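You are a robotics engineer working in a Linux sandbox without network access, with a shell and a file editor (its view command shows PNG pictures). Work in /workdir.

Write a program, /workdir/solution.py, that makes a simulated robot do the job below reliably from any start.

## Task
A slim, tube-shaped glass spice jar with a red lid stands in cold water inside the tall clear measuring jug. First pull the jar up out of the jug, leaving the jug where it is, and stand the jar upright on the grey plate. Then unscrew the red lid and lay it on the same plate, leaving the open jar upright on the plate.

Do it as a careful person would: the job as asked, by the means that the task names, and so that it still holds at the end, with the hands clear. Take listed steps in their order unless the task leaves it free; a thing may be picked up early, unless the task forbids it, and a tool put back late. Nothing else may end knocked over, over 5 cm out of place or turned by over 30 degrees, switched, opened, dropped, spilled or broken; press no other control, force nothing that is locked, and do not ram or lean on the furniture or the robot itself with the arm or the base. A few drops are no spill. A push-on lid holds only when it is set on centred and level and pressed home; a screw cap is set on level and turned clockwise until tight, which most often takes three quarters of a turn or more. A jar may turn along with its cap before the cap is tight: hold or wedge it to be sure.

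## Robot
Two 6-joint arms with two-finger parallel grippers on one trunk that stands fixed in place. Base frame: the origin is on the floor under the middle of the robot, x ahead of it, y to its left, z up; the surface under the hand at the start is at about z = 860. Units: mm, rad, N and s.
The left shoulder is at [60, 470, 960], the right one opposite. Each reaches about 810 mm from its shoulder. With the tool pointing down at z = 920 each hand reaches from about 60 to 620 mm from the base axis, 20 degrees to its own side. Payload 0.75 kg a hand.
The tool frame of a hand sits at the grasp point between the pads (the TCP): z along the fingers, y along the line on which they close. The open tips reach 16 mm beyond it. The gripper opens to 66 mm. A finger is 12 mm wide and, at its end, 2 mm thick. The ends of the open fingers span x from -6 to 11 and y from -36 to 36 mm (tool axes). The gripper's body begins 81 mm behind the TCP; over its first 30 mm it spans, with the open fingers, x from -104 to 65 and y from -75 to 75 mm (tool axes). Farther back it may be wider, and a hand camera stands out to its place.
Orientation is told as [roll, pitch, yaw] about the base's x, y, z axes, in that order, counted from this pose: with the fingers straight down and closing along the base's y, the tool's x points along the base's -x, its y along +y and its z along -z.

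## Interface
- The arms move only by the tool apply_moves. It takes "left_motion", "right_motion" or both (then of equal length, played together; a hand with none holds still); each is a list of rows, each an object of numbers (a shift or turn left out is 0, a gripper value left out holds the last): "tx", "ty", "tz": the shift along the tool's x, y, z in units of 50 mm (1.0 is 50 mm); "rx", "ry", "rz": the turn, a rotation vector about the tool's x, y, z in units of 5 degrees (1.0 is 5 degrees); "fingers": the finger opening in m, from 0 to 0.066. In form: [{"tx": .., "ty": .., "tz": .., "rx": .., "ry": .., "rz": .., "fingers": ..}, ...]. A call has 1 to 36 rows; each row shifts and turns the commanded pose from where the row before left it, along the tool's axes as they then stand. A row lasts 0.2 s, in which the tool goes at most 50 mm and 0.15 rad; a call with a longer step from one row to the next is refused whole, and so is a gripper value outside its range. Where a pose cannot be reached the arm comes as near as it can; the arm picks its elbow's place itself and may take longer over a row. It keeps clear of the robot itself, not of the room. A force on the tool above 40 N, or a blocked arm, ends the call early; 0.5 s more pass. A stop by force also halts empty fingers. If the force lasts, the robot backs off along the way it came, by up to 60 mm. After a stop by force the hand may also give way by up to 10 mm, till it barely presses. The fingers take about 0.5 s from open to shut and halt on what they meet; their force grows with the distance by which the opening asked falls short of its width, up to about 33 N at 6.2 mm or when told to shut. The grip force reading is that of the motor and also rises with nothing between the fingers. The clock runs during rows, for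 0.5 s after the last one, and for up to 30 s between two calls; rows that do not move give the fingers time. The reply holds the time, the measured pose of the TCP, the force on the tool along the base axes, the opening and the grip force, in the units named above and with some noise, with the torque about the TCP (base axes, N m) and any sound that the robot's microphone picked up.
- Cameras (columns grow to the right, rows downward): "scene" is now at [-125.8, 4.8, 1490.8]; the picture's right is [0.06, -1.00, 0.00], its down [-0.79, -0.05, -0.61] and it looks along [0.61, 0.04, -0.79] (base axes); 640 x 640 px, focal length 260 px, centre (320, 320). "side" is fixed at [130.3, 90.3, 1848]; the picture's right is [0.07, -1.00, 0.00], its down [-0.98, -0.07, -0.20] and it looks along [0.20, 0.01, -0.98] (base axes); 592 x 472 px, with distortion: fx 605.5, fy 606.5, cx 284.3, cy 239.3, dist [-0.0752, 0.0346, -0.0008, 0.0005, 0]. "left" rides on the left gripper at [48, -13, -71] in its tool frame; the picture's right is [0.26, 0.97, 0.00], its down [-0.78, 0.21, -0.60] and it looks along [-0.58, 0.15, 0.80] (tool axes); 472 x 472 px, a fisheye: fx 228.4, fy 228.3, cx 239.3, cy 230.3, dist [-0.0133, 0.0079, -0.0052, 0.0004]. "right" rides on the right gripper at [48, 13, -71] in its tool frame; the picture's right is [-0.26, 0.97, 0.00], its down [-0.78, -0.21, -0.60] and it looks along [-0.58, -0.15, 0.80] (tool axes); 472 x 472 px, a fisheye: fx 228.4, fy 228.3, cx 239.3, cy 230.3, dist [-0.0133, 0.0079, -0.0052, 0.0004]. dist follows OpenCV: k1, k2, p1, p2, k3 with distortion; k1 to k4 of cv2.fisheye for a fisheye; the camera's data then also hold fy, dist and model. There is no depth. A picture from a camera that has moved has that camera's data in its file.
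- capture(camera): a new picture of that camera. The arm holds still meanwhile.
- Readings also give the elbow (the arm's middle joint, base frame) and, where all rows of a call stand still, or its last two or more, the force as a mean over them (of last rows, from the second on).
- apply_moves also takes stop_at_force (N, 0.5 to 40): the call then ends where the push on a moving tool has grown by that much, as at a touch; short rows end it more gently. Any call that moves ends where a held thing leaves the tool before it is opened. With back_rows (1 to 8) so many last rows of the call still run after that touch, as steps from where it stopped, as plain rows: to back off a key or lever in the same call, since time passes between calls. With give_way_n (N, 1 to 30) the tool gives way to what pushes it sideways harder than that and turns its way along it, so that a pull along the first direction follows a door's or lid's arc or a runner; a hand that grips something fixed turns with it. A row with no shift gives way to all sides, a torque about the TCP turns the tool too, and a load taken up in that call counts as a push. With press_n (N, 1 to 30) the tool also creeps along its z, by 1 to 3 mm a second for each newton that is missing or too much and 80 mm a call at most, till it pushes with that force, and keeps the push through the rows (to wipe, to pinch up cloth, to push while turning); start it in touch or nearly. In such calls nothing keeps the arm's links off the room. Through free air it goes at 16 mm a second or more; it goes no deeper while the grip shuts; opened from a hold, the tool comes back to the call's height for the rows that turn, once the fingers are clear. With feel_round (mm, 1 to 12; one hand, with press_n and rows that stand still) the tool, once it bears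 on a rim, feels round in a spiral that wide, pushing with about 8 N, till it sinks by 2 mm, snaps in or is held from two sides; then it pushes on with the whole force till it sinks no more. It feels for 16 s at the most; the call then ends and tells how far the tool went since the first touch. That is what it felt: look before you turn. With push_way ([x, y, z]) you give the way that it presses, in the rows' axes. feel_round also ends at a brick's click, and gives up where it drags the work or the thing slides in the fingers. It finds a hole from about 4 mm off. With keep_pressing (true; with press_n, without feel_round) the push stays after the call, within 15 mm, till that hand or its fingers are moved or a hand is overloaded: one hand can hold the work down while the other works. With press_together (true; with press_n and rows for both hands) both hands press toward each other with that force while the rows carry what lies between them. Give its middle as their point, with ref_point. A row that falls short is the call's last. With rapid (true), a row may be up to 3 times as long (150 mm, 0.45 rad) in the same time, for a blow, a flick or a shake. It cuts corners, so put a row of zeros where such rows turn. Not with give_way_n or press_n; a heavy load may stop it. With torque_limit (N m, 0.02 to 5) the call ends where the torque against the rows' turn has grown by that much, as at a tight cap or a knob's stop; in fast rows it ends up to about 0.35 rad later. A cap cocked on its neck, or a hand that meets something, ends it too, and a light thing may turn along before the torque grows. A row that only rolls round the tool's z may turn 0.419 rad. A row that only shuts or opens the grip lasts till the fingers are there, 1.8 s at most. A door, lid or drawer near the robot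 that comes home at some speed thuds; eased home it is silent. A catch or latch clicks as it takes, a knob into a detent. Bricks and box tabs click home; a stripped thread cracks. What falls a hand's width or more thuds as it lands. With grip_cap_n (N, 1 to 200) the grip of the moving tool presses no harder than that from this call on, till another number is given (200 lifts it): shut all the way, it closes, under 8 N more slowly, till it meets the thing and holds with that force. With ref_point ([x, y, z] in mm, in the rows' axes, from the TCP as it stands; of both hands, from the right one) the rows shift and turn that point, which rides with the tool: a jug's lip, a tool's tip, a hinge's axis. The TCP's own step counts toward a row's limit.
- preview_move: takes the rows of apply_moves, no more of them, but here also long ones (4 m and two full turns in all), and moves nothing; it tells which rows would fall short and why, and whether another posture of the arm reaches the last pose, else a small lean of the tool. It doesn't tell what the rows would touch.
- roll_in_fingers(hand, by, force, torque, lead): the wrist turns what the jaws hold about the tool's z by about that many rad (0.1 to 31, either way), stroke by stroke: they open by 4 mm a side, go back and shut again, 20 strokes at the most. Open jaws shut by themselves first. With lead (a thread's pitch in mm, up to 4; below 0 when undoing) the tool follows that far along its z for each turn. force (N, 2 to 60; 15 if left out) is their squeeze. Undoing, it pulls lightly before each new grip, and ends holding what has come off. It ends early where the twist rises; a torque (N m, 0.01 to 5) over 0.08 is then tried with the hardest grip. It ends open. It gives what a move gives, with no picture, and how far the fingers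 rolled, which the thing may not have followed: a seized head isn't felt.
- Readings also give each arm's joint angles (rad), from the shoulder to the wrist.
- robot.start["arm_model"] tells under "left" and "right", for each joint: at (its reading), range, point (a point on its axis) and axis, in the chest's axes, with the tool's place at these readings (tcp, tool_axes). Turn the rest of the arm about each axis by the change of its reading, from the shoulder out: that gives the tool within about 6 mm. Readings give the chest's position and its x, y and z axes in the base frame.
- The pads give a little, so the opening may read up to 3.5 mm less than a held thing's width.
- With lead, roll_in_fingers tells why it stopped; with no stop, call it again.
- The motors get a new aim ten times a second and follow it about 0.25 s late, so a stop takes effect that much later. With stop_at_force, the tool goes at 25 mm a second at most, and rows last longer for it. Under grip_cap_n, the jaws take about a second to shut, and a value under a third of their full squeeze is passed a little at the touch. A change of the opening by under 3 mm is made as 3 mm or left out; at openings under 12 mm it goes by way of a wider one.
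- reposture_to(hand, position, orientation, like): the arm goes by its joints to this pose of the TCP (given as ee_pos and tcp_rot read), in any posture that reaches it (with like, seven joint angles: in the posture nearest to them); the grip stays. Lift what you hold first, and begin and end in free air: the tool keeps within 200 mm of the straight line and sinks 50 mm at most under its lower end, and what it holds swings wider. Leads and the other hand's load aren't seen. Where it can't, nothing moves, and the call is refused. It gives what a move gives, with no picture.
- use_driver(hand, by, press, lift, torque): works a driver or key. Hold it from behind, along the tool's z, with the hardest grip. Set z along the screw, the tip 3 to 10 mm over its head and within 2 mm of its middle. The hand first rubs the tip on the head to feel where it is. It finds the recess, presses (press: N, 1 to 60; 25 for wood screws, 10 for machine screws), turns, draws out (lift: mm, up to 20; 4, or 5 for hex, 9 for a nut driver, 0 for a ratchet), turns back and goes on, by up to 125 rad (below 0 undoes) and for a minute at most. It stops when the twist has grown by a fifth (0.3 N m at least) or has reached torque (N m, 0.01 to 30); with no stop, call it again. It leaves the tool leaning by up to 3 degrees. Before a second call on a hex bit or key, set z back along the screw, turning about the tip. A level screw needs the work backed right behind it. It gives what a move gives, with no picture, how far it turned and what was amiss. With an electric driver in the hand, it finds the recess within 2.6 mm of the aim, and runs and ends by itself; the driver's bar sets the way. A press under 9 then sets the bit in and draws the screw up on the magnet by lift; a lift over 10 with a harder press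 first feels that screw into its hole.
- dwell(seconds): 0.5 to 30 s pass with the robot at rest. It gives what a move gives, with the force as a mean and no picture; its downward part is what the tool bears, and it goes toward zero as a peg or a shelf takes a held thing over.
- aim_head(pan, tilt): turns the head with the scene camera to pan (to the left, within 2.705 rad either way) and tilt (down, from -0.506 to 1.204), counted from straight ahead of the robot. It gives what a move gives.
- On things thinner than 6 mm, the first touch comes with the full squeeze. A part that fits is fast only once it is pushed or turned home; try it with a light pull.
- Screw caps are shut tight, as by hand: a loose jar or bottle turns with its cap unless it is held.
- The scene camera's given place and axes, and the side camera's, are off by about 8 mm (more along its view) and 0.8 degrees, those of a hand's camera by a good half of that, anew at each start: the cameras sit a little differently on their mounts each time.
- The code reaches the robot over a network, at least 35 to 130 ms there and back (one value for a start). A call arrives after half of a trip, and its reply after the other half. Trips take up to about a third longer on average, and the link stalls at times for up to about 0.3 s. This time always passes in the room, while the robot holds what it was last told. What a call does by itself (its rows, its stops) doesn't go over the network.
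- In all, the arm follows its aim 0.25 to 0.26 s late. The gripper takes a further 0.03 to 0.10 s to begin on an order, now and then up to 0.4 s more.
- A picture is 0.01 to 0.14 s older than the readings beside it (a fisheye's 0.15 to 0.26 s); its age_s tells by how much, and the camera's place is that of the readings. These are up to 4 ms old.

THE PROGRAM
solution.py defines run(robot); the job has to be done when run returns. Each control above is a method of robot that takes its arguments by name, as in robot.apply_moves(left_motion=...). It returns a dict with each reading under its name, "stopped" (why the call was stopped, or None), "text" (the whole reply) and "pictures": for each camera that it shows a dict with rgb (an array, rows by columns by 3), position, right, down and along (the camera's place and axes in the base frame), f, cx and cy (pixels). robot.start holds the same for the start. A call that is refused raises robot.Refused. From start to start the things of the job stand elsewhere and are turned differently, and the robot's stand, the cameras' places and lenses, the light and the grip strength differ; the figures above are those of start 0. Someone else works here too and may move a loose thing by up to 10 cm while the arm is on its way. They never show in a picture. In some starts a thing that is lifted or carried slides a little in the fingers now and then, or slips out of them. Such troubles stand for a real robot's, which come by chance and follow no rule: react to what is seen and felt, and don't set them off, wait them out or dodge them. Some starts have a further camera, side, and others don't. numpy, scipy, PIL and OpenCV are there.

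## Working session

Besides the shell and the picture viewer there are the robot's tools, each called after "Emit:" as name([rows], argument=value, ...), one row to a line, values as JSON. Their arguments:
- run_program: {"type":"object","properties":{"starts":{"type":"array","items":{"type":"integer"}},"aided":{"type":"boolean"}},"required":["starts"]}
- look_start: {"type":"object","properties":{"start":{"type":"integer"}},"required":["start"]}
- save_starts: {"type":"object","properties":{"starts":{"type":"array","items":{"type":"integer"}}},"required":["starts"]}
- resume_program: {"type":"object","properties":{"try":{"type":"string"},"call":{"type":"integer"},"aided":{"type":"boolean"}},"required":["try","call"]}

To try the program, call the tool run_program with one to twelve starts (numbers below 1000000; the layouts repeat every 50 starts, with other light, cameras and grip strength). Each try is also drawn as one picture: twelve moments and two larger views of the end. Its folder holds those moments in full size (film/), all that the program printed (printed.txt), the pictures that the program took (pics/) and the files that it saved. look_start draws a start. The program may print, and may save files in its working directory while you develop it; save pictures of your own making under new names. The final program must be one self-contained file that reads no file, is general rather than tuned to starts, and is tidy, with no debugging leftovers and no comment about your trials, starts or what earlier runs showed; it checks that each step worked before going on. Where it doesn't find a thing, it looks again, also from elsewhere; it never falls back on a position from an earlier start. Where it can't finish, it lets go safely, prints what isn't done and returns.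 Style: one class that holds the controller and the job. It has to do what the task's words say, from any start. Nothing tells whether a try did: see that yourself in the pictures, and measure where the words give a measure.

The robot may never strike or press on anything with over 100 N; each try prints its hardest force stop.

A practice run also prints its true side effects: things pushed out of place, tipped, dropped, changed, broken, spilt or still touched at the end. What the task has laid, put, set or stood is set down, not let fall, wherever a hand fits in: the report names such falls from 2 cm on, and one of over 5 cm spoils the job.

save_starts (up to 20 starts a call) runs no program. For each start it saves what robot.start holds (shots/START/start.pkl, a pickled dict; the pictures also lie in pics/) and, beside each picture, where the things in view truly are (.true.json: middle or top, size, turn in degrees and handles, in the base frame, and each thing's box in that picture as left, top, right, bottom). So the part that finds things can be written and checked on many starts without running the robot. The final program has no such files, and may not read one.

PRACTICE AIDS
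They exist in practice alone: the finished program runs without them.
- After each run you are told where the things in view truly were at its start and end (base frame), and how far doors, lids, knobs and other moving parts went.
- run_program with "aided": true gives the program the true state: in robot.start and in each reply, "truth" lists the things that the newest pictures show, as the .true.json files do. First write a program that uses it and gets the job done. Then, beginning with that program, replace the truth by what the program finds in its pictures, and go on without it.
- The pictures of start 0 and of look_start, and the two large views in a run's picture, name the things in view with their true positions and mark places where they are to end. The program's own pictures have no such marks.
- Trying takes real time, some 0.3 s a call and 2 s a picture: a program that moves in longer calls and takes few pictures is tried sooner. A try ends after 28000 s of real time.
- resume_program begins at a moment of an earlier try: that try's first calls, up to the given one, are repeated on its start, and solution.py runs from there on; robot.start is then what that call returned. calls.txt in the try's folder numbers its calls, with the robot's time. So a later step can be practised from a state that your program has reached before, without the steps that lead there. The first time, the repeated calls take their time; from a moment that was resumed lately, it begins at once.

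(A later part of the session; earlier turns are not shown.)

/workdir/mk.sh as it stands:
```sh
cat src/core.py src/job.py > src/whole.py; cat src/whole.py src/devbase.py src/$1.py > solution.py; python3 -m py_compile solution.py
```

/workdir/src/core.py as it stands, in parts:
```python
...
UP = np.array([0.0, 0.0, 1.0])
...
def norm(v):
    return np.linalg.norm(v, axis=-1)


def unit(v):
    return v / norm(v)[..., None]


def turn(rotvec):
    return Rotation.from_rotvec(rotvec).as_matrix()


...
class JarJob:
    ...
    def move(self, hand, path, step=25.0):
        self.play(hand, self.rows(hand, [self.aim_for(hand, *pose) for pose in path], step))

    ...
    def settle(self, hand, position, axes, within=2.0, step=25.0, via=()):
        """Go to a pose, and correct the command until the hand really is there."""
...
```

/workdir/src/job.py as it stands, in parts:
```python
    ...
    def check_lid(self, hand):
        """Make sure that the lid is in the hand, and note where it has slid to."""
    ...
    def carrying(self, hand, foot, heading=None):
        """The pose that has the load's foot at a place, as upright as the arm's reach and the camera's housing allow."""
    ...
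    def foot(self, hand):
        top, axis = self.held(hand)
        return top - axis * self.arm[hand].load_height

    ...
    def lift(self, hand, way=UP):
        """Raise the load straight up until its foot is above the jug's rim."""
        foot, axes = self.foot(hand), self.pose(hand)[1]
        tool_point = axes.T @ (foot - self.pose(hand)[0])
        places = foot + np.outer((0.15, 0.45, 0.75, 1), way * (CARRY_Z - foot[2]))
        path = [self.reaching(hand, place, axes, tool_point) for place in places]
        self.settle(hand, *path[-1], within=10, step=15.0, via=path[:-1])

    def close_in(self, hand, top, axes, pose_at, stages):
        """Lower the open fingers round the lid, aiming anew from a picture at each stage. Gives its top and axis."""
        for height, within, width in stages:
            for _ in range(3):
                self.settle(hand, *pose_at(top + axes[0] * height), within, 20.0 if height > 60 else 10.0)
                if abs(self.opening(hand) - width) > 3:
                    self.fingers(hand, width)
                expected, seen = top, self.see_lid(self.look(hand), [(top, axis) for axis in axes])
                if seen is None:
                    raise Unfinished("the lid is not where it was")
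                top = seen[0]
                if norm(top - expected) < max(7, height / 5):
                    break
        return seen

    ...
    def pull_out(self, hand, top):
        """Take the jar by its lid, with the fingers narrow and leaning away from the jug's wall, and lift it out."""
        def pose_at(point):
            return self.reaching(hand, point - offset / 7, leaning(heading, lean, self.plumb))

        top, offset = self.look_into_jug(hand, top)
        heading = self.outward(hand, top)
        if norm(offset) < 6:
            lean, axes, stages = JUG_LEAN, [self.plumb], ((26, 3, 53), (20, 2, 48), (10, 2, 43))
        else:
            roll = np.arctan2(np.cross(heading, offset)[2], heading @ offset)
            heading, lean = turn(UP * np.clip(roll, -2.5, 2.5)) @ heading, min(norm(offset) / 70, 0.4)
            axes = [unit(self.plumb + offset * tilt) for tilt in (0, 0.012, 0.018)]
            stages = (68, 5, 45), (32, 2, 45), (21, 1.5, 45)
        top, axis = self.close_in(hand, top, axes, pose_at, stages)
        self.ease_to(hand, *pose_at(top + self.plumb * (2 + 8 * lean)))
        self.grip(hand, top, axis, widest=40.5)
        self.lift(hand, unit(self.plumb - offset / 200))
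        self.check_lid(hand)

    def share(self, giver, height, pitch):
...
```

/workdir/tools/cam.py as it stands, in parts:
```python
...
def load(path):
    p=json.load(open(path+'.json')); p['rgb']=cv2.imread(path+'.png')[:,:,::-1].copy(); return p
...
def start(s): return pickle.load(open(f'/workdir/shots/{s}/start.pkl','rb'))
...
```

Emit:
run_program(starts=[8,2,17,21,1,3], aided=true)

```text
start 8: the program ran to its end; ended at 186 s after 105 calls; force stops 0; side effects: none; picture: runs/027_start8/film.png
truly, at the start (base frame, mm): saffron jar middle [440.0, 59.0, 914.0], turned -90.0 degrees; side plate middle [387.0, -175.0, 870.0], turned -114.0 degrees; lid middle [440.0, 59.0, 958.0], turned -90.0 degrees; measuring jug middle [455.0, 59.0, 932.0], turned 0.0 degrees
truly, at the end (base frame, mm): saffron jar middle [390.0, -166.0, 916.0], turned -173.0 degrees; side plate middle [387.0, -175.0, 870.0], turned -114.0 degrees; lid middle [390.0, -166.0, 961.0], turned -173.0 degrees; measuring jug middle [456.0, 60.0, 932.0], turned 0.0 degrees; mixing bowl middle [750.0, -200.0, 919.0], turned -90.0 degrees; pinch bowl middle [713.0, -11.0, 881.0], turned -90.0 degrees; utensil drawer middle [513.0, 60.0, 742.0], slid to 0.0 (shut 0.0, open 340.0); pestle middle [630.0, 359.0, 879.0], turned -82.0 degrees
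truly, parts that move: utensil drawer slides from 0 (shut) to 340 (open) mm: 0 at the start, 0 to 0 on the way, 0 at the end

start 2: the program ran to its end; ended at 135 s after 90 calls; force stops 0; side effects: none; picture: runs/027_start2/film.png
truly, at the start (base frame, mm): saffron jar middle [490.0, 214.0, 914.0], turned -90.0 degrees; side plate middle [459.0, 11.0, 870.0], turned 11.0 degrees; lid middle [490.0, 214.0, 958.0], turned -90.0 degrees; measuring jug middle [505.0, 214.0, 932.0], turned 0.0 degrees; linen drawer middle [563.0, -570.0, 742.0], slid to 0.0 (shut 0.0, open 340.0); spatula middle [730.0, -435.0, 864.0], turned -8.0 degrees; dish of chopped pistachios middle [700.0, 250.0, 875.0], turned -90.0 degrees; teaspoon middle [740.0, -495.0, 867.0], turned -5.0 degrees; utensil drawer middle [563.0, 110.0, 742.0], slid to 0.0 (shut 0.0, open 340.0); nankhatai round middle [700.0, -755.0, 873.0], turned 10.0 degrees; pestle middle [680.0, 514.0, 879.0], turned -82.0 degrees
truly, at the end (base frame, mm): saffron jar middle [462.0, 16.0, 916.0], turned -174.0 degrees; side plate middle [459.0, 11.0, 870.0], turned 11.0 degrees; lid middle [462.0, 16.0, 961.0], turned -174.0 degrees; measuring jug middle [505.0, 213.0, 932.0], turned 1.0 degrees; utensil drawer middle [563.0, 110.0, 742.0], slid to 0.0 (shut 0.0, open 340.0); dish of chopped pistachios middle [700.0, 250.0, 875.0], turned -90.0 degrees; pinch bowl middle [763.0, 39.0, 881.0], turned -90.0 degrees
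truly, parts that move: linen drawer slides from 0 (shut) to 340 (open) mm: 0 at the start, 0 to 0 on the way, 0 at the end; utensil drawer slides from 0 (shut) to 340 (open) mm: 0 at the start, 0 to 0 on the way, 0 at the end

start 17: the program ran to its end; ended at 164 s after 98 calls; force stops 0; side effects: none; picture: runs/027_start17/film.png
truly, at the start (base frame, mm): saffron jar middle [490.0, 250.0, 914.0], turned -90.0 degrees; side plate middle [457.0, -13.0, 870.0], turned -44.0 degrees; lid middle [490.0, 250.0, 958.0], turned -90.0 degrees; measuring jug middle [505.0, 250.0, 932.0], turned 0.0 degrees; dish of chopped pistachios middle [700.0, 300.0, 875.0], turned -90.0 degrees; pestle middle [680.0, 550.0, 879.0], turned -82.0 degrees
truly, at the end (base frame, mm): saffron jar middle [456.0, -9.0, 916.0], turned 32.0 degrees; side plate middle [455.0, -15.0, 870.0], turned -44.0 degrees; lid middle [456.0, -9.0, 961.0], turned 32.0 degrees; measuring jug middle [505.0, 256.0, 932.0], turned 2.0 degrees
truly, parts that move: utensil drawer slides from 0 (shut) to 340 (open) mm: 0 at the start, 0 to 0 on the way, 0 at the end
Trouble in stand_jar: left hand out of reach, approached as far as the arm can

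start 21: the program ran to its end; ended at 188 s after 120 calls; force stops 0; side effects: none; picture: runs/027_start21/film.png
truly, at the start (base frame, mm): saffron jar middle [390.0, 82.0, 914.0], turned -90.0 degrees; side plate middle [328.0, -228.0, 870.0], turned 75.0 degrees; lid middle [390.0, 82.0, 958.0], turned -90.0 degrees; measuring jug middle [405.0, 82.0, 932.0], turned 0.0 degrees; utensil drawer middle [463.0, 110.0, 742.0], slid to 0.0 (shut 0.0, open 340.0); dish of chopped pistachios middle [600.0, 250.0, 875.0], turned -90.0 degrees
truly, at the end (base frame, mm): saffron jar middle [340.0, -222.0, 916.0], turned -157.0 degrees; side plate middle [328.0, -228.0, 870.0], turned 75.0 degrees; lid middle [340.0, -222.0, 961.0], turned -157.0 degrees; measuring jug middle [395.0, 79.0, 932.0], turned 15.0 degrees; pestle middle [580.0, 382.0, 879.0], turned -82.0 degrees; mixing bowl middle [700.0, -150.0, 919.0], turned -90.0 degrees; spatula middle [630.0, -435.0, 864.0], turned -8.0 degrees; dish of chopped pistachios middle [600.0, 250.0, 875.0], turned -90.0 degrees
truly, parts that move: utensil drawer slides from 0 (shut) to 340 (open) mm: 0 at the start, 0 to 0 on the way, 0 at the end; linen drawer slides from 0 (shut) to 340 (open) mm: 0 at the start, 0 to 0 on the way, 0 at the end
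Trouble in stand_jar: stopped in row 6 (left hand): the held thing left the tool; the commanded pose is now the measured one

start 1: the program ran to its end; ended at 129 s after 85 calls; force stops 0; side effects: none; picture: runs/027_start1/film.png
truly, at the start (base frame, mm): saffron jar middle [440.0, 190.0, 914.0], turned -90.0 degrees; side plate middle [394.0, -65.0, 870.0], turned 68.0 degrees; lid middle [440.0, 190.0, 958.0], turned -90.0 degrees; measuring jug middle [455.0, 190.0, 932.0], turned 0.0 degrees; dish of chopped pistachios middle [650.0, 250.0, 875.0], turned -90.0 degrees
truly, at the end (base frame, mm): saffron jar middle [409.0, -66.0, 916.0], turned -143.0 degrees; side plate middle [394.0, -65.0, 870.0], turned 68.0 degrees; lid middle [409.0, -66.0, 961.0], turned -143.0 degrees; measuring jug middle [455.0, 190.0, 932.0], turned 0.0 degrees; utensil drawer middle [513.0, 110.0, 742.0], slid to 0.0 (shut 0.0, open 340.0); mixing bowl middle [750.0, -150.0, 919.0], turned -90.0 degrees; pinch bowl middle [713.0, 39.0, 881.0], turned -90.0 degrees
truly, parts that move: utensil drawer slides from 0 (shut) to 340 (open) mm: 0 at the start, 0 to 0 on the way, 0 at the end

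start 3: the program ran to its end; ended at 212 s after 120 calls; force stops 0; side effects: none; picture: runs/027_start3/film.png
truly, at the start (base frame, mm): saffron jar middle [440.0, 66.0, 914.0], turned -90.0 degrees; side plate middle [437.0, -189.0, 870.0], turned 113.0 degrees; lid middle [440.0, 66.0, 958.0], turned -90.0 degrees; measuring jug middle [455.0, 66.0, 932.0], turned 0.0 degrees; utensil drawer middle [513.0, 60.0, 742.0], slid to 0.0 (shut 0.0, open 340.0); dish of chopped pistachios middle [650.0, 200.0, 875.0], turned -90.0 degrees
truly, at the end (base frame, mm): saffron jar middle [448.0, -189.0, 916.0], turned 100.0 degrees; side plate middle [437.0, -189.0, 870.0], turned 113.0 degrees; lid middle [448.0, -189.0, 961.0], turned 100.0 degrees; measuring jug middle [443.0, 64.0, 932.0], turned -11.0 degrees; mixing bowl middle [750.0, -200.0, 919.0], turned -90.0 degrees; pinch bowl middle [713.0, -11.0, 881.0], turned -90.0 degrees; utensil drawer middle [513.0, 60.0, 742.0], slid to 0.0 (shut 0.0, open 340.0); pestle middle [630.0, 366.0, 879.0], turned -82.0 degrees; place mat middle [810.0, -216.0, 861.0], its own corners [[570.0, -50.0, 862.0], [570.0, -383.0, 862.0], [1050.0, -383.0, 862.0], [1050.0, -50.0, 862.0]], 100% lying open
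truly, parts that move: utensil drawer slides from 0 (shut) to 340 (open) mm: 0 at the start, 0 to 0 on the way, 0 at the end
Trouble in stand_jar: the left hand has no clean grip
Trouble in clear_hands: left hand out of reach, approached as far as the arm can
```

```bash
cd /workdir && for d in runs/027*; do echo == $d; grep "angle" $d/log.txt; sed -n '/MADE/,$p' $d/log.txt | grep "MADE\|UNFIN\|STOP\|KEY\|MOVED\|water\|grip\|let go" | sed 's/ F \[.*\] op/ op/; s/| jar.*y-[0-9]*//' | cut -c1-170; done
```

```text
== runs/027_start1
angle -34.744860784914266 12
MADE lid [443 179 958] t0 y-90  [455.0, 190.0, 932.0] 0.0
     water [ -3.   9. -57.]
   grip left 64.1 [442.7 174.1 972.5] z [  2.4 -12.6 -55.9] op 38.1 32.3 lid [442 179 959] t1 y-90 
   grip right 89.7 [ 200.1   65.8 1018.4] z [ 13.5  54.2 -12.7] op 40.9 33.1 lid [ 204   62 1049] t4 y-118 
   let go left 90.9 [ 199.5   55.1 1063. ] z [ -2.1  -9.5 -56.5] op 66.0 0.1 lid [ 204   62 1049] t4 y-119 
   let go right 117.0 [398.6 -60.7 928.5] z [ 35.3  42.6 -14.8] op 66.0 0.0 lid [409 -66 961] t0 y-143 
== runs/027_start17
angle 170.5668118523733 lean
MADE lid [479 276 958] t0 y-84  [505.0, 256.0, 932.0] 2.0
     water [ 10.5 -19.5 -57. ]
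   grip left 79.7 [478.6 275.4 972.3] z [ -6.1  18.6 -53.9] op 37.8 32.6 lid [478 276 959] t1 y-84 
   KEY left hand out of reach, approached as far as the arm can row 5 (row 5: joint 6 at its end (1 is at the shoulder); short by 12.0 mm and 0.122 rad)
UNFINISHED stand_jar Unfinished('left hand out of reach, approached as far as the arm can') play < play < move < move < share < stand_jar < f
   grip right 122.0 [ 196.9   60.4 1012.4] z [ 13.6  53.5 -15.5] op 40.8 32.6 lid [ 198   62 1051] t1 y58 | jar [ 197   61 1007] t1 y58
   let go left 123.2 [ 198.8   60.5 1063.3] z [ -4.6 -17.8 -54.3] op 66.0 0.1 lid [ 198   62 1050] t1 y58 | jar [ 197   62 1005] t1 y58
   let go right 152.7 [458.6 -10.4 923.9] z [ 36.1  42.  -14.7] op 66.0 0.1 lid [458  -7 961] t0 y32 | jar [458  -7 916] t0 y32
   MOVED side plate [457.0, -13.0, 870.0] [455.0, -15.0, 870.0] -44.0
== runs/027_start2
angle -6.713781682323433 lean
MADE lid [510 196 958] t0 y-89  [505.0, 213.0, 932.0] 1.0
     water [-16.5  18.  -57. ]
   grip left 66.6 [509.1 195.1 971.3] z [ 15.6 -14.4 -53.2] op 37.7 33.0 lid [510 196 959] t0 y-89 
   grip right 92.4 [ 185.6   68.  1011.1] z [ 13.3  53.8 -14.4] op 40.8 33.2 lid [ 201   61 1049] t1 y-149 
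   let go left 93.6 [ 200.4   58.4 1060.1] z [ -5.  -19.1 -53.8] op 66.0 0.0 lid [ 202   61 1048] t1 y-149 
   let go right 122.8 [448.9  26.9 922.2] z [ 33.8  43.5 -15.9] op 66.0 0.0 lid [462  16 961] t0 y-174 
== runs/027_start21
angle -7.580437593155214 lean
MADE lid [409  70 959] t2 y-3  [398.0, 82.0, 932.0] 9.0
     water [-25.5   1.5 -57. ]
   grip left 75.4 [405.6  82.3 971.7] z [ 12.6  -3.6 -55.8] op 37.9 33.1 lid [409  76 959] t0 y-14 
   STOP 47 stopped in row 6 (left hand): the held thing left the tool; the commanded pose is now the measured one
UNFINISHED stand_jar Unfinished('stopped in row 6 (left hand): the held thing left the tool; the commanded pose is now the measured one') play < play < settle < settle < 
     water [-25.5  -3.  -57. ]
   MOVED measuring jug [397.0, 82.0, 932.0] [398.0, 81.0, 933.0] 9.0
   MOVED measuring jug [398.0, 81.0, 933.0] [396.0, 79.0, 933.0] 15.0
   grip left 118.5 [404.9  82.8 969.3] z [ 12.2  -0.1 -56. ] op 37.9 33.6 lid [407  76 959] t2 y-18 
   grip right 147.8 [ 199.4   58.5 1004.9] z [ 15.1  54.  -11.6] op 41.0 33.6 lid [ 206   54 1042] t4 y-126 
   let go left 149.0 [ 200.8   59.  1058.6] z [ -4.  -15.3 -55.1] op 66.0 0.1 lid [ 206   54 1041] t4 y-126 
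   let go right 177.4 [ 335.2 -220.6  927.2] z [ 40.8  36.7 -16.5] op 66.0 0.1 lid [ 340 -222  961] t0 y-157 
== runs/027_start3
angle 175.06020706572397 12
MADE lid [436  74 958] t0 y-89  [453.0, 66.0, 932.0] -1.0
     water [  4.5 -10.5 -57. ]
   grip left 84.5 [430.1  70.1 985.1] z [  7.8  -2.  -56.7] op 0.0 26.0 lid [454  78 959] t1 y-89 
UNFINISHED stand_jar Unfinished('the left hand has no clean grip') grip < grip < pull_out < stand_jar < f
   KEY left hand out of reach, approached as far as the arm can row 1 (row 1: the arm can't take that pose from this posture; short by 0.0 mm and 0.07 rad)
   MOVED measuring jug [453.0, 66.0, 932.0] [447.0, 62.0, 932.0] -8.0
     water [-16.5 -10.5 -57. ]
   grip left 137.5 [447.7  64.6 975.7] z [ 17.8   4.1 -54.3] op 38.2 33.1 lid [452  72 959] t0 y-89 
   MOVED measuring jug [448.0, 62.0, 932.0] [443.0, 64.0, 932.0] -11.0
   grip right 169.8 [ 204.9   67.5 1015.9] z [ 14.1  54.5 -10.6] op 40.1 32.8 lid [ 208   66 1047] t4 y138 | jar [ 207   69 1003] t4 y138
   let go left 171.2 [ 203.6   57.4 1065.4] z [ -6.6 -15.3 -54.8] op 66.0 0.1 lid [ 208   66 1046] t4 y138 | jar [ 207   69 1002] t4 y138
   let go right 200.7 [ 445.3 -190.7  928.7] z [ 44.5  32.5 -15.7] op 66.0 0.1 lid [ 448 -189  961] t0 y100 | jar [ 448 -189  916] t0 y100
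== runs/027_start8
angle 46.51668022929276 lean
MADE lid [470  48 958] t21 y-66  [455.0, 61.0, 932.0] -1.0
     water [-25.5  19.5 -57. ]
   MOVED measuring jug [455.0, 60.0, 932.0] [458.0, 59.0, 934.0] -1.0
   MOVED measuring jug [458.0, 59.0, 934.0] [457.0, 60.0, 933.0] 0.0
   grip left 108.0 [476.4  46.6 967.7] z [ 22.6  -4.  -52.5] op 38.8 32.9 lid [472  48 957] t23 y-62 
   grip right 138.7 [ 203.1   61.2 1018.2] z [ 12.3  53.4 -16.6] op 40.6 32.6 lid [ 201   65 1066] t8 y-139 
   let go left 140.0 [ 201.7   70.5 1062. ] z [ -9.8 -37.7 -42. ] op 65.8 0.1 lid [ 201   65 1066] t8 y-139 
   let go right 173.9 [ 395.  -166.7  912.5] z [ 41.   36.4 -16.6] op 65.5 0.2 lid [ 390 -166  961] t0 y-173 
```

```bash
cd /workdir && sed -n '/MADE/,/UNFIN/p' runs/027_start3/log.txt | tail -n +10 | cut -c1-200 | head -40;  sed -n '/MADE/,/UNFIN/p' runs/027_start21/log.txt | tail -n 24 | cut -c1-200; python3 -c "
import pickle; s=pickle.load(open('shots/3/start.pkl','rb')); print(s['arm_model']['left']['range'])"
```

```text
   settle l [ 394.6  134.8 1077. ] [-1.2 -0.3 -1.2] lead [-0.2 -0.8 -6.7]
  look #7 left lid [436  74 958] t0 y-89 | jar [436  74 914] t0 y-89
     red left [438.8  62.4 967.5] [0. 0.] -> [438.   63.4 969.2] [-1.4  2.5] 1.00
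     red left [528.8 -15.2 972.5] [0. 0.] -> [538.7 -26.1 961. ] [21.1 -3. ] 0.65
     red left [438.8  62.4 967.5] [0. 0.] -> [438.9  62.3 968. ] [-0.  0.] 1.00
   settle l [ 441.2   59.8 1037.1] [ 0.7  0.3 -0.1] lead [-0.8 -1.1 -6.7]
  look #8 left lid [436  74 958] t0 y-89 | jar [436  74 914] t0 y-89
     red left [433.6  65.3 967.2] [0. 0.] -> [434.4  65.1 965.6] [-11.8   8.7] 0.97
     red left [524.9 -22.3 969.5] [0. 0.] -> [531.4 -28.5 963.4] [ 19.4 -14.8] 0.65
     red left [433.6  65.3 967.2] [0. 0.] -> [434.1  65.3 969.4] [0. 0.] 0.85
     water [  4.5 -10.5 -57. ]
   settle l [ 432.3   69.4 1036.8] [-0.9 -2.6  0.3] lead [ 0.1  1.5 -6.9]
  look #9 left lid [436  74 958] t0 y-89 | jar [436  74 914] t0 y-89
     red left [434.1  65.3 969.4] [-1.5  1.5] -> [433.9  66.6 967.1] [-1.5  1.5] 0.82
     red left [433.7  66.2 969.6] [-3.5  7.6] -> [433.7  67.1 967.9] [-3.5  7.6] 0.77
     red left [434.2  67.5 969.9] [-4.5 10.6] -> [433.5  67.7 967.8] [-4.5 10.6] 0.78
   settle l [433.1  69.7 998.8] [1.2 1.3 0.7] lead [-1.1  0.2 -7.6]
  look #10 left lid [436  74 958] t0 y-89 | jar [436  74 914] t0 y-89
     red left [433.9  66.6 967.1] [-1.5  1.5] -> [432.7  66.1 968.9] [-1.5  1.5] 0.87
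     red left [433.1  68.3 967.7] [-3.5  7.6] -> [432.4  67.5 968.6] [-3.5  7.6] 0.83
     red left [432.2  67.9 967.6] [-4.5 10.6] -> [432.1  68.3 968.2] [-4.5 10.6] 0.81
   settle l [432.2  68.9 989.7] [ 1.5 -0.1 -0.5] [-0.8 -0.  -1.2] lead [-1.8  0.3 -5.9]
  look #11 left lid [433  75 959] t2 y-89 | jar [434  74 914] t2 y-89
     red left [430.5  66.2 969.1] [-1.5  1.5] -> [429.6  66.6 969.2] [-1.5  1.5] 0.87
     red left [429.7  67.9 969.8] [-3.5  7.6] -> [429.1  67.9 969.4] [-3.5  7.6] 0.88
     red left [429.7  67.9 969.8] [-4.5 10.6] -> [429.   68.5 969.4] [-4.5 10.6] 0.86
   ease l [429.1  70.3 972.4] [-2.8 -2.5 14.4] [-2.5 -3.4 14.3] [ 0.3 -1.6 14.9] lead [  3.5   6.2 -13.9]
   grip left 84.5 [430.1  70.1 985.1] z [  7.8  -2.  -56.7] F [4.9, -9.9, 24.4] T [0.23, 0.39, -0.01] op 0.0 26.0 lid [454  78 959] t1 y-89 | jar [455  78 914] t1 y-89
UNFINISHED stand_jar Unfinished('the left hand has no clean grip') grip < grip < pull_out < stand_jar < f
   settle l [ 398.8   76.1 1037.5] [ 1.  -0.2 -0.1] lead [-0.7 -1.4 -6.2]
  look #8 left lid [411  78 959] t2 y-13 | jar [410  77 914] t2 y-13
     red left [395.1  77.8 968.8] [0. 0.] -> [397.6  77.8 966.6] [5.  0.2] 0.75
     red left [395.1  77.8 968.8] [0. 0.] -> [396.9  77.9 966.5] [0. 0.] 0.75
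     water [-25.5   1.5 -57. ]
   settle l [ 402.7   79.6 1035.1] [-0.5 -0.7  0.5] lead [-0.3 -0.6 -6.7]
  look #9 left lid [409  77 958] t0 y-13 | jar [409  77 914] t0 y-13
     red left [399.4  80.2 967.6] [4.5 1.5] -> [402.1  80.9 964.6] [4.5 1.5] 0.85
     red left [402.1  80.7 968.8] [18.1 -0.5] -> [404.1  80.3 965.5] [18.  -0.5] 0.72
     red left [402.2  79.7 968.8] [23.9 -1.4] -> [405.3  80.5 962.6] [23.9 -1.4] 0.67
   settle l [405.1  81.7 997.3] [ 0.   0.1 -1.7] lead [-0.3 -0.8 -5.1]
  look #10 left lid [409  77 958] t0 y-13 | jar [409  77 914] t0 y-13
     red left [404.5  82.3 966. ] [4.5 1.5] -> [404.5  82.2 965.1] [4.5 1.5] 0.83
     red left [406.3  81.6 967.2] [18.1 -0.5] -> [406.5  81.8 964.4] [18.  -0.5] 0.80
     red left [406.3  81.6 967.2] [23.9 -1.4] -> [407.4  81.6 964.1] [23.9 -1.4] 0.70
   settle l [406.6  82.7 986.9] [ 0.4 -2.   1.5] [ 0.4  0.6 -0.3] lead [-1.1  0.6 -6.3]
  look #11 left lid [409  77 958] t0 y-13 | jar [409  77 914] t0 y-13
     red left [406.1  82.5 966.3] [4.5 1.5] -> [405.6  82.4 966.5] [4.5 1.5] 0.80
     red left [407.8  81.8 967.5] [18.1 -0.5] -> [408.1  82.2 965.1] [18.  -0.5] 0.68
     red left [407.8  81.8 967.5] [23.9 -1.4] -> [409.1  82.  964.3] [23.9 -1.4] 0.53
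   ease l [406.4  82.5 971.8] [-0.8  0.3  0.2] lead [-1.1  0.6 -6.3]
   grip left 75.4 [405.6  82.3 971.7] z [ 12.6  -3.6 -55.8] F [-1.4, 1.5, 4.0] T [-0.17, 0.04, -0.04] op 37.9 33.1 lid [409  76 959] t0 y-14 | jar [409  76 914] t0 y-14
   STOP 47 stopped in row 6 (left hand): the held thing left the tool; the commanded pose is now the measured one
UNFINISHED stand_jar Unfinished('stopped in row 6 (left hand): the held thing left the tool; the commanded pose is now the measured one') play < play < settle < settle < lift < pull_out < stand_jar < 
[[-3.05433, 3.05433], [-1.81514, 1.22173], [0.0, 0.0], [0.03491, 3.10669], [-3.05433, 3.05433], [-1.8326, 2.19911], [-3.05433, 3.05433]]
```

```bash
cd /workdir && python3 - <<'E'
j=open('src/job.py').read()
j=j.replace('''        for height, within, width in stages:
            for _ in range(3):
                self.settle(hand, *pose_at(top + axes[0] * height), within, 20.0 if height > 60 else 10.0)
''','''        across = pose_at(top)[1][:, 1]
        way = unit(axes[0] - across * (axes[0] @ across))
        for height, within, width in stages:
            for _ in range(3):
                self.settle(hand, *pose_at(top + way * height), within, 20.0 if height > 60 else 10.0)
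''')
j=j.replace('''            roll = np.arctan2(np.cross(heading, offset)[2], heading @ offset)
            heading, lean = turn(UP * np.clip(roll, -2.5, 2.5)) @ heading, min(norm(offset) / 70, 0.4)
''','''            sense = 1 if heading @ offset > 0 else -1
            heading, lean = unit(offset) * sense, min(norm(offset) / 70, 0.4) * sense
''')
j=j.replace("stages = (68, 5, 45), (32, 2, 45), (21, 1.5, 45)","stages = (68, 5, 46), (32, 2, 46), (23, 1.5, 46)")
j=j.replace("self.plumb * (2 + 8 * lean)))","self.plumb * (2.5 + 5 * abs(lean))))")
j=j.replace('''        self.lift(hand, unit(self.plumb - offset / 200))
        self.check_lid(hand)
''','''        self.lift(hand, unit(self.plumb - offset / 200))
        self.check_lid(hand)
''')
open('src/job.py','w').write(j)
E
sh mk.sh exp12
```

```text
(no output)
```

Emit:
run_program(starts=[17,3,21,5,7,10], aided=true)

```text
start 17: the program ran to its end; ended at 132 s after 76 calls; force stops 1, the hardest at 40 N; side effects: saffron jar/cap is still touched; picture: runs/028_start17/film.png
truly, at the start (base frame, mm): saffron jar middle [490.0, 250.0, 914.0], turned -90.0 degrees; side plate middle [457.0, -13.0, 870.0], turned -44.0 degrees; lid middle [490.0, 250.0, 958.0], turned -90.0 degrees; measuring jug middle [505.0, 250.0, 932.0], turned 0.0 degrees; dish of chopped pistachios middle [700.0, 300.0, 875.0], turned -90.0 degrees; pestle middle [680.0, 550.0, 879.0], turned -82.0 degrees
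truly, at the end (base frame, mm): saffron jar middle [181.0, 163.0, 1092.0], turned -89.0 degrees; side plate middle [457.0, -13.0, 870.0], turned -44.0 degrees; lid middle [182.0, 165.0, 1137.0], turned -89.0 degrees; measuring jug middle [505.0, 256.0, 932.0], turned 3.0 degrees
truly, parts that move: utensil drawer slides from 0 (shut) to 340 (open) mm: 0 at the start, 0 to 0 on the way, 0 at the end
Trouble in stand_jar: stopped in row 7 (right hand): the force on the tool passed its limit at 40 N (the readings are from after the stop) (hand on the other arm); the commanded pose is now the measured one
Trouble in stand_jar: left hand out of reach, approached as far as the arm can
Trouble in stand_jar: left hand out of reach, approached as far as the arm can

start 3: the program ran to its end; ended at 155 s after 92 calls; force stops 0; side effects: none; picture: runs/028_start3/film.png
truly, at the start (base frame, mm): saffron jar middle [440.0, 66.0, 914.0], turned -90.0 degrees; side plate middle [437.0, -189.0, 870.0], turned 113.0 degrees; lid middle [440.0, 66.0, 958.0], turned -90.0 degrees; measuring jug middle [455.0, 66.0, 932.0], turned 0.0 degrees; utensil drawer middle [513.0, 60.0, 742.0], slid to 0.0 (shut 0.0, open 340.0); dish of chopped pistachios middle [650.0, 200.0, 875.0], turned -90.0 degrees
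truly, at the end (base frame, mm): saffron jar middle [449.0, -192.0, 916.0], turned -157.0 degrees; side plate middle [437.0, -189.0, 870.0], turned 113.0 degrees; lid middle [449.0, -192.0, 961.0], turned -157.0 degrees; measuring jug middle [453.0, 65.0, 932.0], turned -2.0 degrees; mixing bowl middle [750.0, -200.0, 919.0], turned -90.0 degrees; pinch bowl middle [713.0, -11.0, 881.0], turned -90.0 degrees; utensil drawer middle [513.0, 60.0, 742.0], slid to 0.0 (shut 0.0, open 340.0); pestle middle [630.0, 366.0, 879.0], turned -82.0 degrees; place mat middle [810.0, -216.0, 861.0], its own corners [[570.0, -50.0, 862.0], [570.0, -383.0, 862.0], [1050.0, -383.0, 862.0], [1050.0, -50.0, 862.0]], 100% lying open; spatula middle [680.0, -485.0, 864.0], turned -8.0 degrees
truly, parts that move: utensil drawer slides from 0 (shut) to 340 (open) mm: 0 at the start, 0 to 0 on the way, 0 at the end; linen drawer slides from 0 (shut) to 340 (open) mm: 0 at the start, 0 to 0 on the way, 0 at the end

start 21: the program ran to its end; ended at 131 s after 88 calls; force stops 0; side effects: none; picture: runs/028_start21/film.png
truly, at the start (base frame, mm): saffron jar middle [390.0, 82.0, 914.0], turned -90.0 degrees; side plate middle [328.0, -228.0, 870.0], turned 75.0 degrees; lid middle [390.0, 82.0, 958.0], turned -90.0 degrees; measuring jug middle [405.0, 82.0, 932.0], turned 0.0 degrees; utensil drawer middle [463.0, 110.0, 742.0], slid to 0.0 (shut 0.0, open 340.0); dish of chopped pistachios middle [600.0, 250.0, 875.0], turned -90.0 degrees
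truly, at the end (base frame, mm): saffron jar middle [342.0, -221.0, 916.0], turned -160.0 degrees; side plate middle [328.0, -228.0, 870.0], turned 75.0 degrees; lid middle [342.0, -221.0, 961.0], turned -160.0 degrees; measuring jug middle [404.0, 77.0, 932.0], turned -1.0 degrees; pestle middle [580.0, 382.0, 879.0], turned -82.0 degrees; mixing bowl middle [700.0, -150.0, 919.0], turned -90.0 degrees; spatula middle [630.0, -435.0, 864.0], turned -8.0 degrees; dish of chopped pistachios middle [600.0, 250.0, 875.0], turned -90.0 degrees
truly, parts that move: utensil drawer slides from 0 (shut) to 340 (open) mm: 0 at the start, 0 to 0 on the way, 0 at the end; linen drawer slides from 0 (shut) to 340 (open) mm: 0 at the start, 0 to 0 on the way, 0 at the end

start 5: the program ran to its end; ended at 140 s after 91 calls; force stops 0; side effects: none; picture: runs/028_start5/film.png
truly, at the start (base frame, mm): saffron jar middle [408.0, 100.0, 914.0], turned -90.0 degrees; side plate middle [427.0, -252.0, 870.0], turned 147.0 degrees; lid middle [408.0, 100.0, 958.0], turned -90.0 degrees; measuring jug middle [423.0, 100.0, 932.0], turned 0.0 degrees; utensil drawer middle [513.0, 60.0, 742.0], slid to 0.0 (shut 0.0, open 340.0); dish of chopped pistachios middle [650.0, 200.0, 875.0], turned -90.0 degrees
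truly, at the end (base frame, mm): saffron jar middle [422.0, -247.0, 916.0], turned 167.0 degrees; side plate middle [427.0, -252.0, 870.0], turned 147.0 degrees; lid middle [422.0, -247.0, 961.0], turned 167.0 degrees; measuring jug middle [424.0, 97.0, 932.0], turned 1.0 degrees; mixing bowl middle [750.0, -200.0, 919.0], turned -90.0 degrees; pestle middle [598.0, 400.0, 879.0], turned -82.0 degrees; spatula middle [680.0, -485.0, 864.0], turned -8.0 degrees; pinch bowl middle [713.0, -11.0, 881.0], turned -90.0 degrees
truly, parts that move: utensil drawer slides from 0 (shut) to 340 (open) mm: 0 at the start, 0 to 0 on the way, 0 at the end; linen drawer slides from 0 (shut) to 340 (open) mm: 0 at the start, 0 to 0 on the way, 0 at the end

start 7: the program ran to its end; ended at 156 s after 93 calls; force stops 0; side effects: none; picture: runs/028_start7/film.png
truly, at the start (base frame, mm): saffron jar middle [440.0, 187.0, 914.0], turned -90.0 degrees; side plate middle [422.0, -123.0, 870.0], turned 96.0 degrees; lid middle [440.0, 187.0, 958.0], turned -90.0 degrees; measuring jug middle [455.0, 187.0, 932.0], turned 0.0 degrees; dish of chopped pistachios middle [650.0, 250.0, 875.0], turned -90.0 degrees; pestle middle [630.0, 487.0, 879.0], turned -82.0 degrees; utensil drawer middle [513.0, 110.0, 742.0], slid to 0.0 (shut 0.0, open 340.0); ramekin of semolina middle [770.0, 260.0, 883.0], turned -90.0 degrees
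truly, at the end (base frame, mm): saffron jar middle [418.0, -117.0, 916.0], turned 91.0 degrees; side plate middle [422.0, -123.0, 870.0], turned 96.0 degrees; lid middle [418.0, -117.0, 961.0], turned 91.0 degrees; measuring jug middle [455.0, 188.0, 932.0], turned -1.0 degrees; mixing bowl middle [750.0, -150.0, 919.0], turned -90.0 degrees; pinch bowl middle [713.0, 39.0, 881.0], turned -90.0 degrees; utensil drawer middle [513.0, 110.0, 742.0], slid to 0.0 (shut 0.0, open 340.0); spatula middle [680.0, -435.0, 864.0], turned -8.0 degrees
truly, parts that move: utensil drawer slides from 0 (shut) to 340 (open) mm: 0 at the start, 0 to 0 on the way, 0 at the end

start 10: the program ran to its end; ended at 83 s after 53 calls; force stops 0; side effects: saffron jar/cap is still touched; picture: runs/028_start10/film.png
truly, at the start (base frame, mm): saffron jar middle [440.0, 191.0, 914.0], turned -90.0 degrees; side plate middle [407.0, -157.0, 870.0], turned 47.0 degrees; lid middle [440.0, 191.0, 958.0], turned -90.0 degrees; measuring jug middle [455.0, 191.0, 932.0], turned 0.0 degrees; dish of chopped pistachios middle [650.0, 250.0, 875.0], turned -90.0 degrees; utensil drawer middle [513.0, 110.0, 742.0], slid to 0.0 (shut 0.0, open 340.0)
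truly, at the end (base frame, mm): saffron jar middle [259.0, 184.0, 1073.0], turned -125.0 degrees; side plate middle [407.0, -157.0, 870.0], turned 47.0 degrees; lid middle [258.0, 174.0, 1116.0], turned -125.0 degrees; measuring jug middle [454.0, 192.0, 932.0], turned -1.0 degrees
truly, parts that move: utensil drawer slides from 0 (shut) to 340 (open) mm: 0 at the start, 0 to 0 on the way, 0 at the end
Trouble in stand_jar: left hand out of reach, approached as far as the arm can
Trouble in stand_jar: left hand out of reach, approached as far as the arm can
Trouble in stand_jar: left hand out of reach, approached as far as the arm can
```

```bash
cd /workdir && for d in runs/028*; do echo == $d; grep "angle" $d/log.txt; sed -n '/MADE/,$p' $d/log.txt | grep "MADE\|UNFIN\|STOP\|KEY\|MOVED\|water\|grip\|let go" | sed 's/ F \[.*\] op/ op/; s/| jar.*y-*[0-9]*//' | cut -c1-170; done
```

```text
== runs/028_start10
angle 159.22136927672614 25
MADE lid [431 212 958] t0 y-91  [454.0, 192.0, 932.0] -1.0
     water [ 10.5 -19.5 -57. ]
   grip left 63.6 [433.2 204.6 966.2] z [ -5.8  13.2 -55.4] op 37.2 32.8 lid [431 212 959] t0 y-91 
   KEY left hand out of reach, approached as far as the arm can row 7 (row 7: joint 5 at its end (1 is at the shoulder); short by 8.0 mm and 0.035 rad)
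UNFINISHED stand_jar Unfinished('left hand out of reach, approached as far as the arm can') play < play < move < move < share < stand_jar < f
   KEY left hand out of reach, approached as far as the arm can row 1 (row 1: joint 5 at its end (1 is at the shoulder); short by 4.0 mm and 0.087 rad)
UNFINISHED stand_jar Unfinished('left hand out of reach, approached as far as the arm can') play < play < settle < settle < carry < find_plate_anew < stand_jar < f
   KEY left hand out of reach, approached as far as the arm can row 1 (row 1: joint 5 at its end (1 is at the shoulder); short by 4.0 mm and 0.087 rad)
UNFINISHED stand_jar Unfinished('left hand out of reach, approached as far as the arm can') play < play < settle < settle < carry < find_plate_anew < stand_jar < f
== runs/028_start17
angle 170.5668118523733 lean
MADE lid [479 278 958] t0 y-88  [505.0, 256.0, 932.0] 3.0
     water [ 10.5 -21.  -57. ]
   grip left 86.0 [481.6 272.5 969.2] z [ -6.   19.7 -53.5] op 37.6 33.2 lid [479 278 958] t0 y-88 
   STOP 61 stopped in row 7 (right hand): the force on the tool passed its limit at 40 N (the readings are from after the stop) (hand on the other arm); the commanded pos
UNFINISHED stand_jar Unfinished('stopped in row 7 (right hand): the force on the tool passed its limit at 40 N (the readings are from after the stop) (hand on the other a
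   KEY left hand out of reach, approached as far as the arm can row 6 (row 6: joint 5 at its end (1 is at the shoulder); short by 22.0 mm and 0.105 rad)
UNFINISHED stand_jar Unfinished('left hand out of reach, approached as far as the arm can') play < play < settle < settle < carry < find_plate_anew < stand_jar < f
   KEY left hand out of reach, approached as far as the arm can row 5 (row 5: joint 5 at its end (1 is at the shoulder); short by 8.0 mm and 0.035 rad)
UNFINISHED stand_jar Unfinished('left hand out of reach, approached as far as the arm can') play < play < settle < settle < carry < find_plate_anew < stand_jar < f
== runs/028_start21
angle -7.580437593155214 lean
MADE lid [399  53 958] t0 y-95  [404.0, 77.0, 932.0] -1.0
     water [-12.  21. -57.]
   grip left 67.8 [397.3  56.3 975.8] z [  1.8 -21.9 -52.9] op 37.9 32.6 lid [397  52 959] t1 y-95 
   grip right 92.9 [ 200.6   58.4 1008.1] z [ 16.4  53.4 -12.9] op 41.0 33.3 lid [ 204   55 1045] t7 y-126 
   let go left 94.1 [ 199.4   60.9 1062.5] z [ -5.  -19.1 -53.8] op 66.0 0.0 lid [ 204   55 1044] t7 y-126 
   let go right 120.9 [ 336.5 -218.7  924.7] z [ 40.4  36.9 -17.1] op 66.0 0.0 lid [ 342 -221  961] t0 y-160 
== runs/028_start3
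angle 175.06020706572397 12
MADE lid [437  74 958] t0 y-93  [453.0, 65.0, 932.0] -2.0
     water [  3.  -10.5 -57. ]
   grip left 83.2 [433.7  60.8 969.8] z [  7.9  -2.5 -56.7] op 38.9 32.9 lid [438  74 958] t0 y-93 
   grip right 113.0 [ 204.2   78.6 1022.4] z [ 13.7  54.4 -11.7] op 40.8 33.3 lid [ 208   78 1056] t3 y-118 
   let go left 114.2 [ 197.4   63.7 1067.4] z [  5.5  -2.9 -57. ] op 66.0 0.0 lid [ 208   78 1056] t3 y-118 
   let go right 142.8 [ 445.6 -193.2  926. ] z [ 44.5  32.2 -16.3] op 66.0 0.2 lid [ 449 -192  961] t0 y-157 
== runs/028_start5
angle 9.575852522016552 lean
MADE lid [428  79 958] t0 y-87  [424.0, 97.0, 932.0] 1.0
     water [-19.5  19.5 -57. ]
   grip left 75.1 [430.6  85.  969. ] z [ 13.  -10.3 -54.8] op 38.0 33.1 lid [428  78 959] t0 y-87 
   grip right 100.1 [ 191.7   52.8 1013.1] z [ 14.   53.2 -16.1] op 40.9 32.5 lid [ 195   52 1053] t2 y-149 
   let go left 101.6 [ 199.    60.5 1063.7] z [ -4.8 -18.7 -53.9] op 66.0 0.1 lid [ 195   53 1052] t3 y-148 
   let go right 129.1 [ 420.6 -243.8  919.8] z [ 46.8  29.1 -15.8] op 66.0 0.0 lid [ 422 -247  961] t0 y167 
== runs/028_start7
angle 70.54967052919027 lean
MADE lid [457 205 958] t0 y-89  [455.0, 188.0, 932.0] -1.0
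     water [-18. -15. -57.]
   grip left 81.4 [458.1 206.7 968.5] z [ 11.5  15.1 -54.1] op 37.8 32.9 lid [457 205 959] t1 y-88 
   grip right 112.2 [ 181.2   63.3 1015. ] z [ 14.2  53.1 -16.2] op 40.8 32.7 lid [ 196   57 1053] t2 y122 
   let go left 113.9 [ 198.3   60.2 1060.4] z [ -3.6 -18.  -54.3] op 65.7 0.0 lid [ 196   57 1053] t2 y122 
   let go right 143.4 [ 409.7 -107.   921.6] z [ 38.1  39.8 -15.6] op 65.7 0.1 lid [ 418 -117  961] t0 y91 
```

```bash
cd /workdir && python3 - <<'E'
j=open('src/job.py').read()
j=j.replace('''            sense = 1 if heading @ offset > 0 else -1
            heading, lean = unit(offset) * sense, min(norm(offset) / 70, 0.4) * sense
''','''            roll = np.arctan2(np.cross(heading, offset)[2], heading @ offset)
            heading, lean = turn(UP * np.clip(roll, -2.5, 2.5)) @ heading, min(norm(offset) / 70, 0.4)
            if pose_at(top)[1][:, 2] @ heading < 0:
                heading, lean = -heading, 0.0
''')
j=j.replace("(2.5 + 5 * abs(lean))","(2.5 + 5 * lean)")
j=j.replace('''        self.lift(hand, unit(self.plumb - offset / 200))
        self.check_lid(hand)
''','''        self.lift(hand, unit(self.plumb - offset / 200))
        self.move(hand, [self.carrying(hand, self.foot(hand))])
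        self.check_lid(hand)
''')
open('src/job.py','w').write(j)
E
sh mk.sh exp12
```

```text
(no output)
```

Emit:
run_program(starts=[17,10,3,22,39], aided=true)

```text
start 17: the program ran to its end; ended at 151 s after 92 calls; force stops 0; side effects: none; picture: runs/029_start17/film.png
truly, at the start (base frame, mm): saffron jar middle [490.0, 250.0, 914.0], turned -90.0 degrees; side plate middle [457.0, -13.0, 870.0], turned -44.0 degrees; lid middle [490.0, 250.0, 958.0], turned -90.0 degrees; measuring jug middle [505.0, 250.0, 932.0], turned 0.0 degrees; dish of chopped pistachios middle [700.0, 300.0, 875.0], turned -90.0 degrees; pestle middle [680.0, 550.0, 879.0], turned -82.0 degrees
truly, at the end (base frame, mm): saffron jar middle [456.0, -9.0, 916.0], turned 26.0 degrees; side plate middle [457.0, -13.0, 870.0], turned -44.0 degrees; lid middle [456.0, -9.0, 961.0], turned 26.0 degrees; measuring jug middle [505.0, 255.0, 932.0], turned 2.0 degrees
truly, parts that move: utensil drawer slides from 0 (shut) to 340 (open) mm: 0 at the start, 0 to 0 on the way, 0 at the end

start 10: the program ran to its end; ended at 143 s after 91 calls; force stops 0; side effects: none; picture: runs/029_start10/film.png
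truly, at the start (base frame, mm): saffron jar middle [440.0, 191.0, 914.0], turned -90.0 degrees; side plate middle [407.0, -157.0, 870.0], turned 47.0 degrees; lid middle [440.0, 191.0, 958.0], turned -90.0 degrees; measuring jug middle [455.0, 191.0, 932.0], turned 0.0 degrees; dish of chopped pistachios middle [650.0, 250.0, 875.0], turned -90.0 degrees; utensil drawer middle [513.0, 110.0, 742.0], slid to 0.0 (shut 0.0, open 340.0)
truly, at the end (base frame, mm): saffron jar middle [416.0, -152.0, 916.0], turned 19.0 degrees; side plate middle [407.0, -157.0, 870.0], turned 47.0 degrees; lid middle [416.0, -152.0, 961.0], turned 19.0 degrees; measuring jug middle [453.0, 194.0, 932.0], turned -2.0 degrees; mixing bowl middle [750.0, -150.0, 919.0], turned -90.0 degrees; pinch bowl middle [713.0, 39.0, 881.0], turned -90.0 degrees; spatula middle [680.0, -435.0, 864.0], turned -8.0 degrees
truly, parts that move: utensil drawer slides from 0 (shut) to 340 (open) mm: 0 at the start, 0 to 0 on the way, 0 at the end; linen drawer slides from 0 (shut) to 340 (open) mm: 0 at the start, 0 to 0 on the way, 0 at the end

start 3: the program ran to its end; ended at 169 s after 97 calls; force stops 0; side effects: none; picture: runs/029_start3/film.png
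truly, at the start (base frame, mm): saffron jar middle [440.0, 66.0, 914.0], turned -90.0 degrees; side plate middle [437.0, -189.0, 870.0], turned 113.0 degrees; lid middle [440.0, 66.0, 958.0], turned -90.0 degrees; measuring jug middle [455.0, 66.0, 932.0], turned 0.0 degrees; utensil drawer middle [513.0, 60.0, 742.0], slid to 0.0 (shut 0.0, open 340.0); dish of chopped pistachios middle [650.0, 200.0, 875.0], turned -90.0 degrees
truly, at the end (base frame, mm): saffron jar middle [449.0, -191.0, 916.0], turned -157.0 degrees; side plate middle [437.0, -189.0, 870.0], turned 113.0 degrees; lid middle [449.0, -191.0, 961.0], turned -157.0 degrees; measuring jug middle [453.0, 65.0, 932.0], turned -2.0 degrees; mixing bowl middle [750.0, -200.0, 919.0], turned -90.0 degrees; pinch bowl middle [713.0, -11.0, 881.0], turned -90.0 degrees; utensil drawer middle [513.0, 60.0, 742.0], slid to 0.0 (shut 0.0, open 340.0); pestle middle [630.0, 366.0, 879.0], turned -82.0 degrees; place mat middle [810.0, -216.0, 861.0], its own corners [[570.0, -50.0, 862.0], [570.0, -383.0, 862.0], [1050.0, -383.0, 862.0], [1050.0, -50.0, 862.0]], 100% lying open; spatula middle [680.0, -485.0, 864.0], turned -8.0 degrees
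truly, parts that move: utensil drawer slides from 0 (shut) to 340 (open) mm: 0 at the start, 0 to 0 on the way, 0 at the end; linen drawer slides from 0 (shut) to 340 (open) mm: 0 at the start, 0 to 0 on the way, 0 at the end

start 22: the program ran to its end; ended at 143 s after 91 calls; force stops 0; side effects: none; picture: runs/029_start22/film.png
truly, at the start (base frame, mm): saffron jar middle [410.0, 150.0, 914.0], turned -90.0 degrees; side plate middle [401.0, -50.0, 870.0], turned -74.0 degrees; lid middle [410.0, 150.0, 958.0], turned -90.0 degrees; measuring jug middle [425.0, 150.0, 932.0], turned 0.0 degrees; utensil drawer middle [513.0, 110.0, 742.0], slid to 0.0 (shut 0.0, open 340.0)
truly, at the end (base frame, mm): saffron jar middle [414.0, -44.0, 916.0], turned -76.0 degrees; side plate middle [401.0, -50.0, 870.0], turned -74.0 degrees; lid middle [414.0, -44.0, 961.0], turned -76.0 degrees; measuring jug middle [423.0, 148.0, 932.0], turned 1.0 degrees; mixing bowl middle [750.0, -150.0, 919.0], turned -90.0 degrees; utensil drawer middle [513.0, 110.0, 742.0], slid to 0.0 (shut 0.0, open 340.0); pestle middle [600.0, 450.0, 879.0], turned -82.0 degrees; pinch bowl middle [713.0, 39.0, 881.0], turned -90.0 degrees
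truly, parts that move: utensil drawer slides from 0 (shut) to 340 (open) mm: 0 at the start, 0 to 0 on the way, 0 at the end

start 39: the program ran to its end; ended at 164 s after 101 calls; force stops 0; side effects: none; picture: runs/029_start39/film.png
truly, at the start (base frame, mm): saffron jar middle [440.0, 44.0, 914.0], turned -90.0 degrees; side plate middle [402.0, -346.0, 870.0], turned 10.0 degrees; lid middle [440.0, 44.0, 958.0], turned -90.0 degrees; measuring jug middle [455.0, 44.0, 932.0], turned 0.0 degrees
truly, at the end (base frame, mm): saffron jar middle [396.0, -339.0, 916.0], turned 112.0 degrees; side plate middle [403.0, -345.0, 870.0], turned 10.0 degrees; lid middle [396.0, -339.0, 961.0], turned 112.0 degrees; measuring jug middle [453.0, 48.0, 932.0], turned 2.0 degrees; spatula middle [680.0, -485.0, 864.0], turned -8.0 degrees; mixing bowl middle [750.0, -200.0, 919.0], turned -90.0 degrees; pestle middle [630.0, 344.0, 879.0], turned -82.0 degrees
truly, parts that move: utensil drawer slides from 0 (shut) to 340 (open) mm: 0 at the start, 0 to 0 on the way, 0 at the end; linen drawer slides from 0 (shut) to 340 (open) mm: 0 at the start, 0 to 0 on the way, 0 at the end
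```

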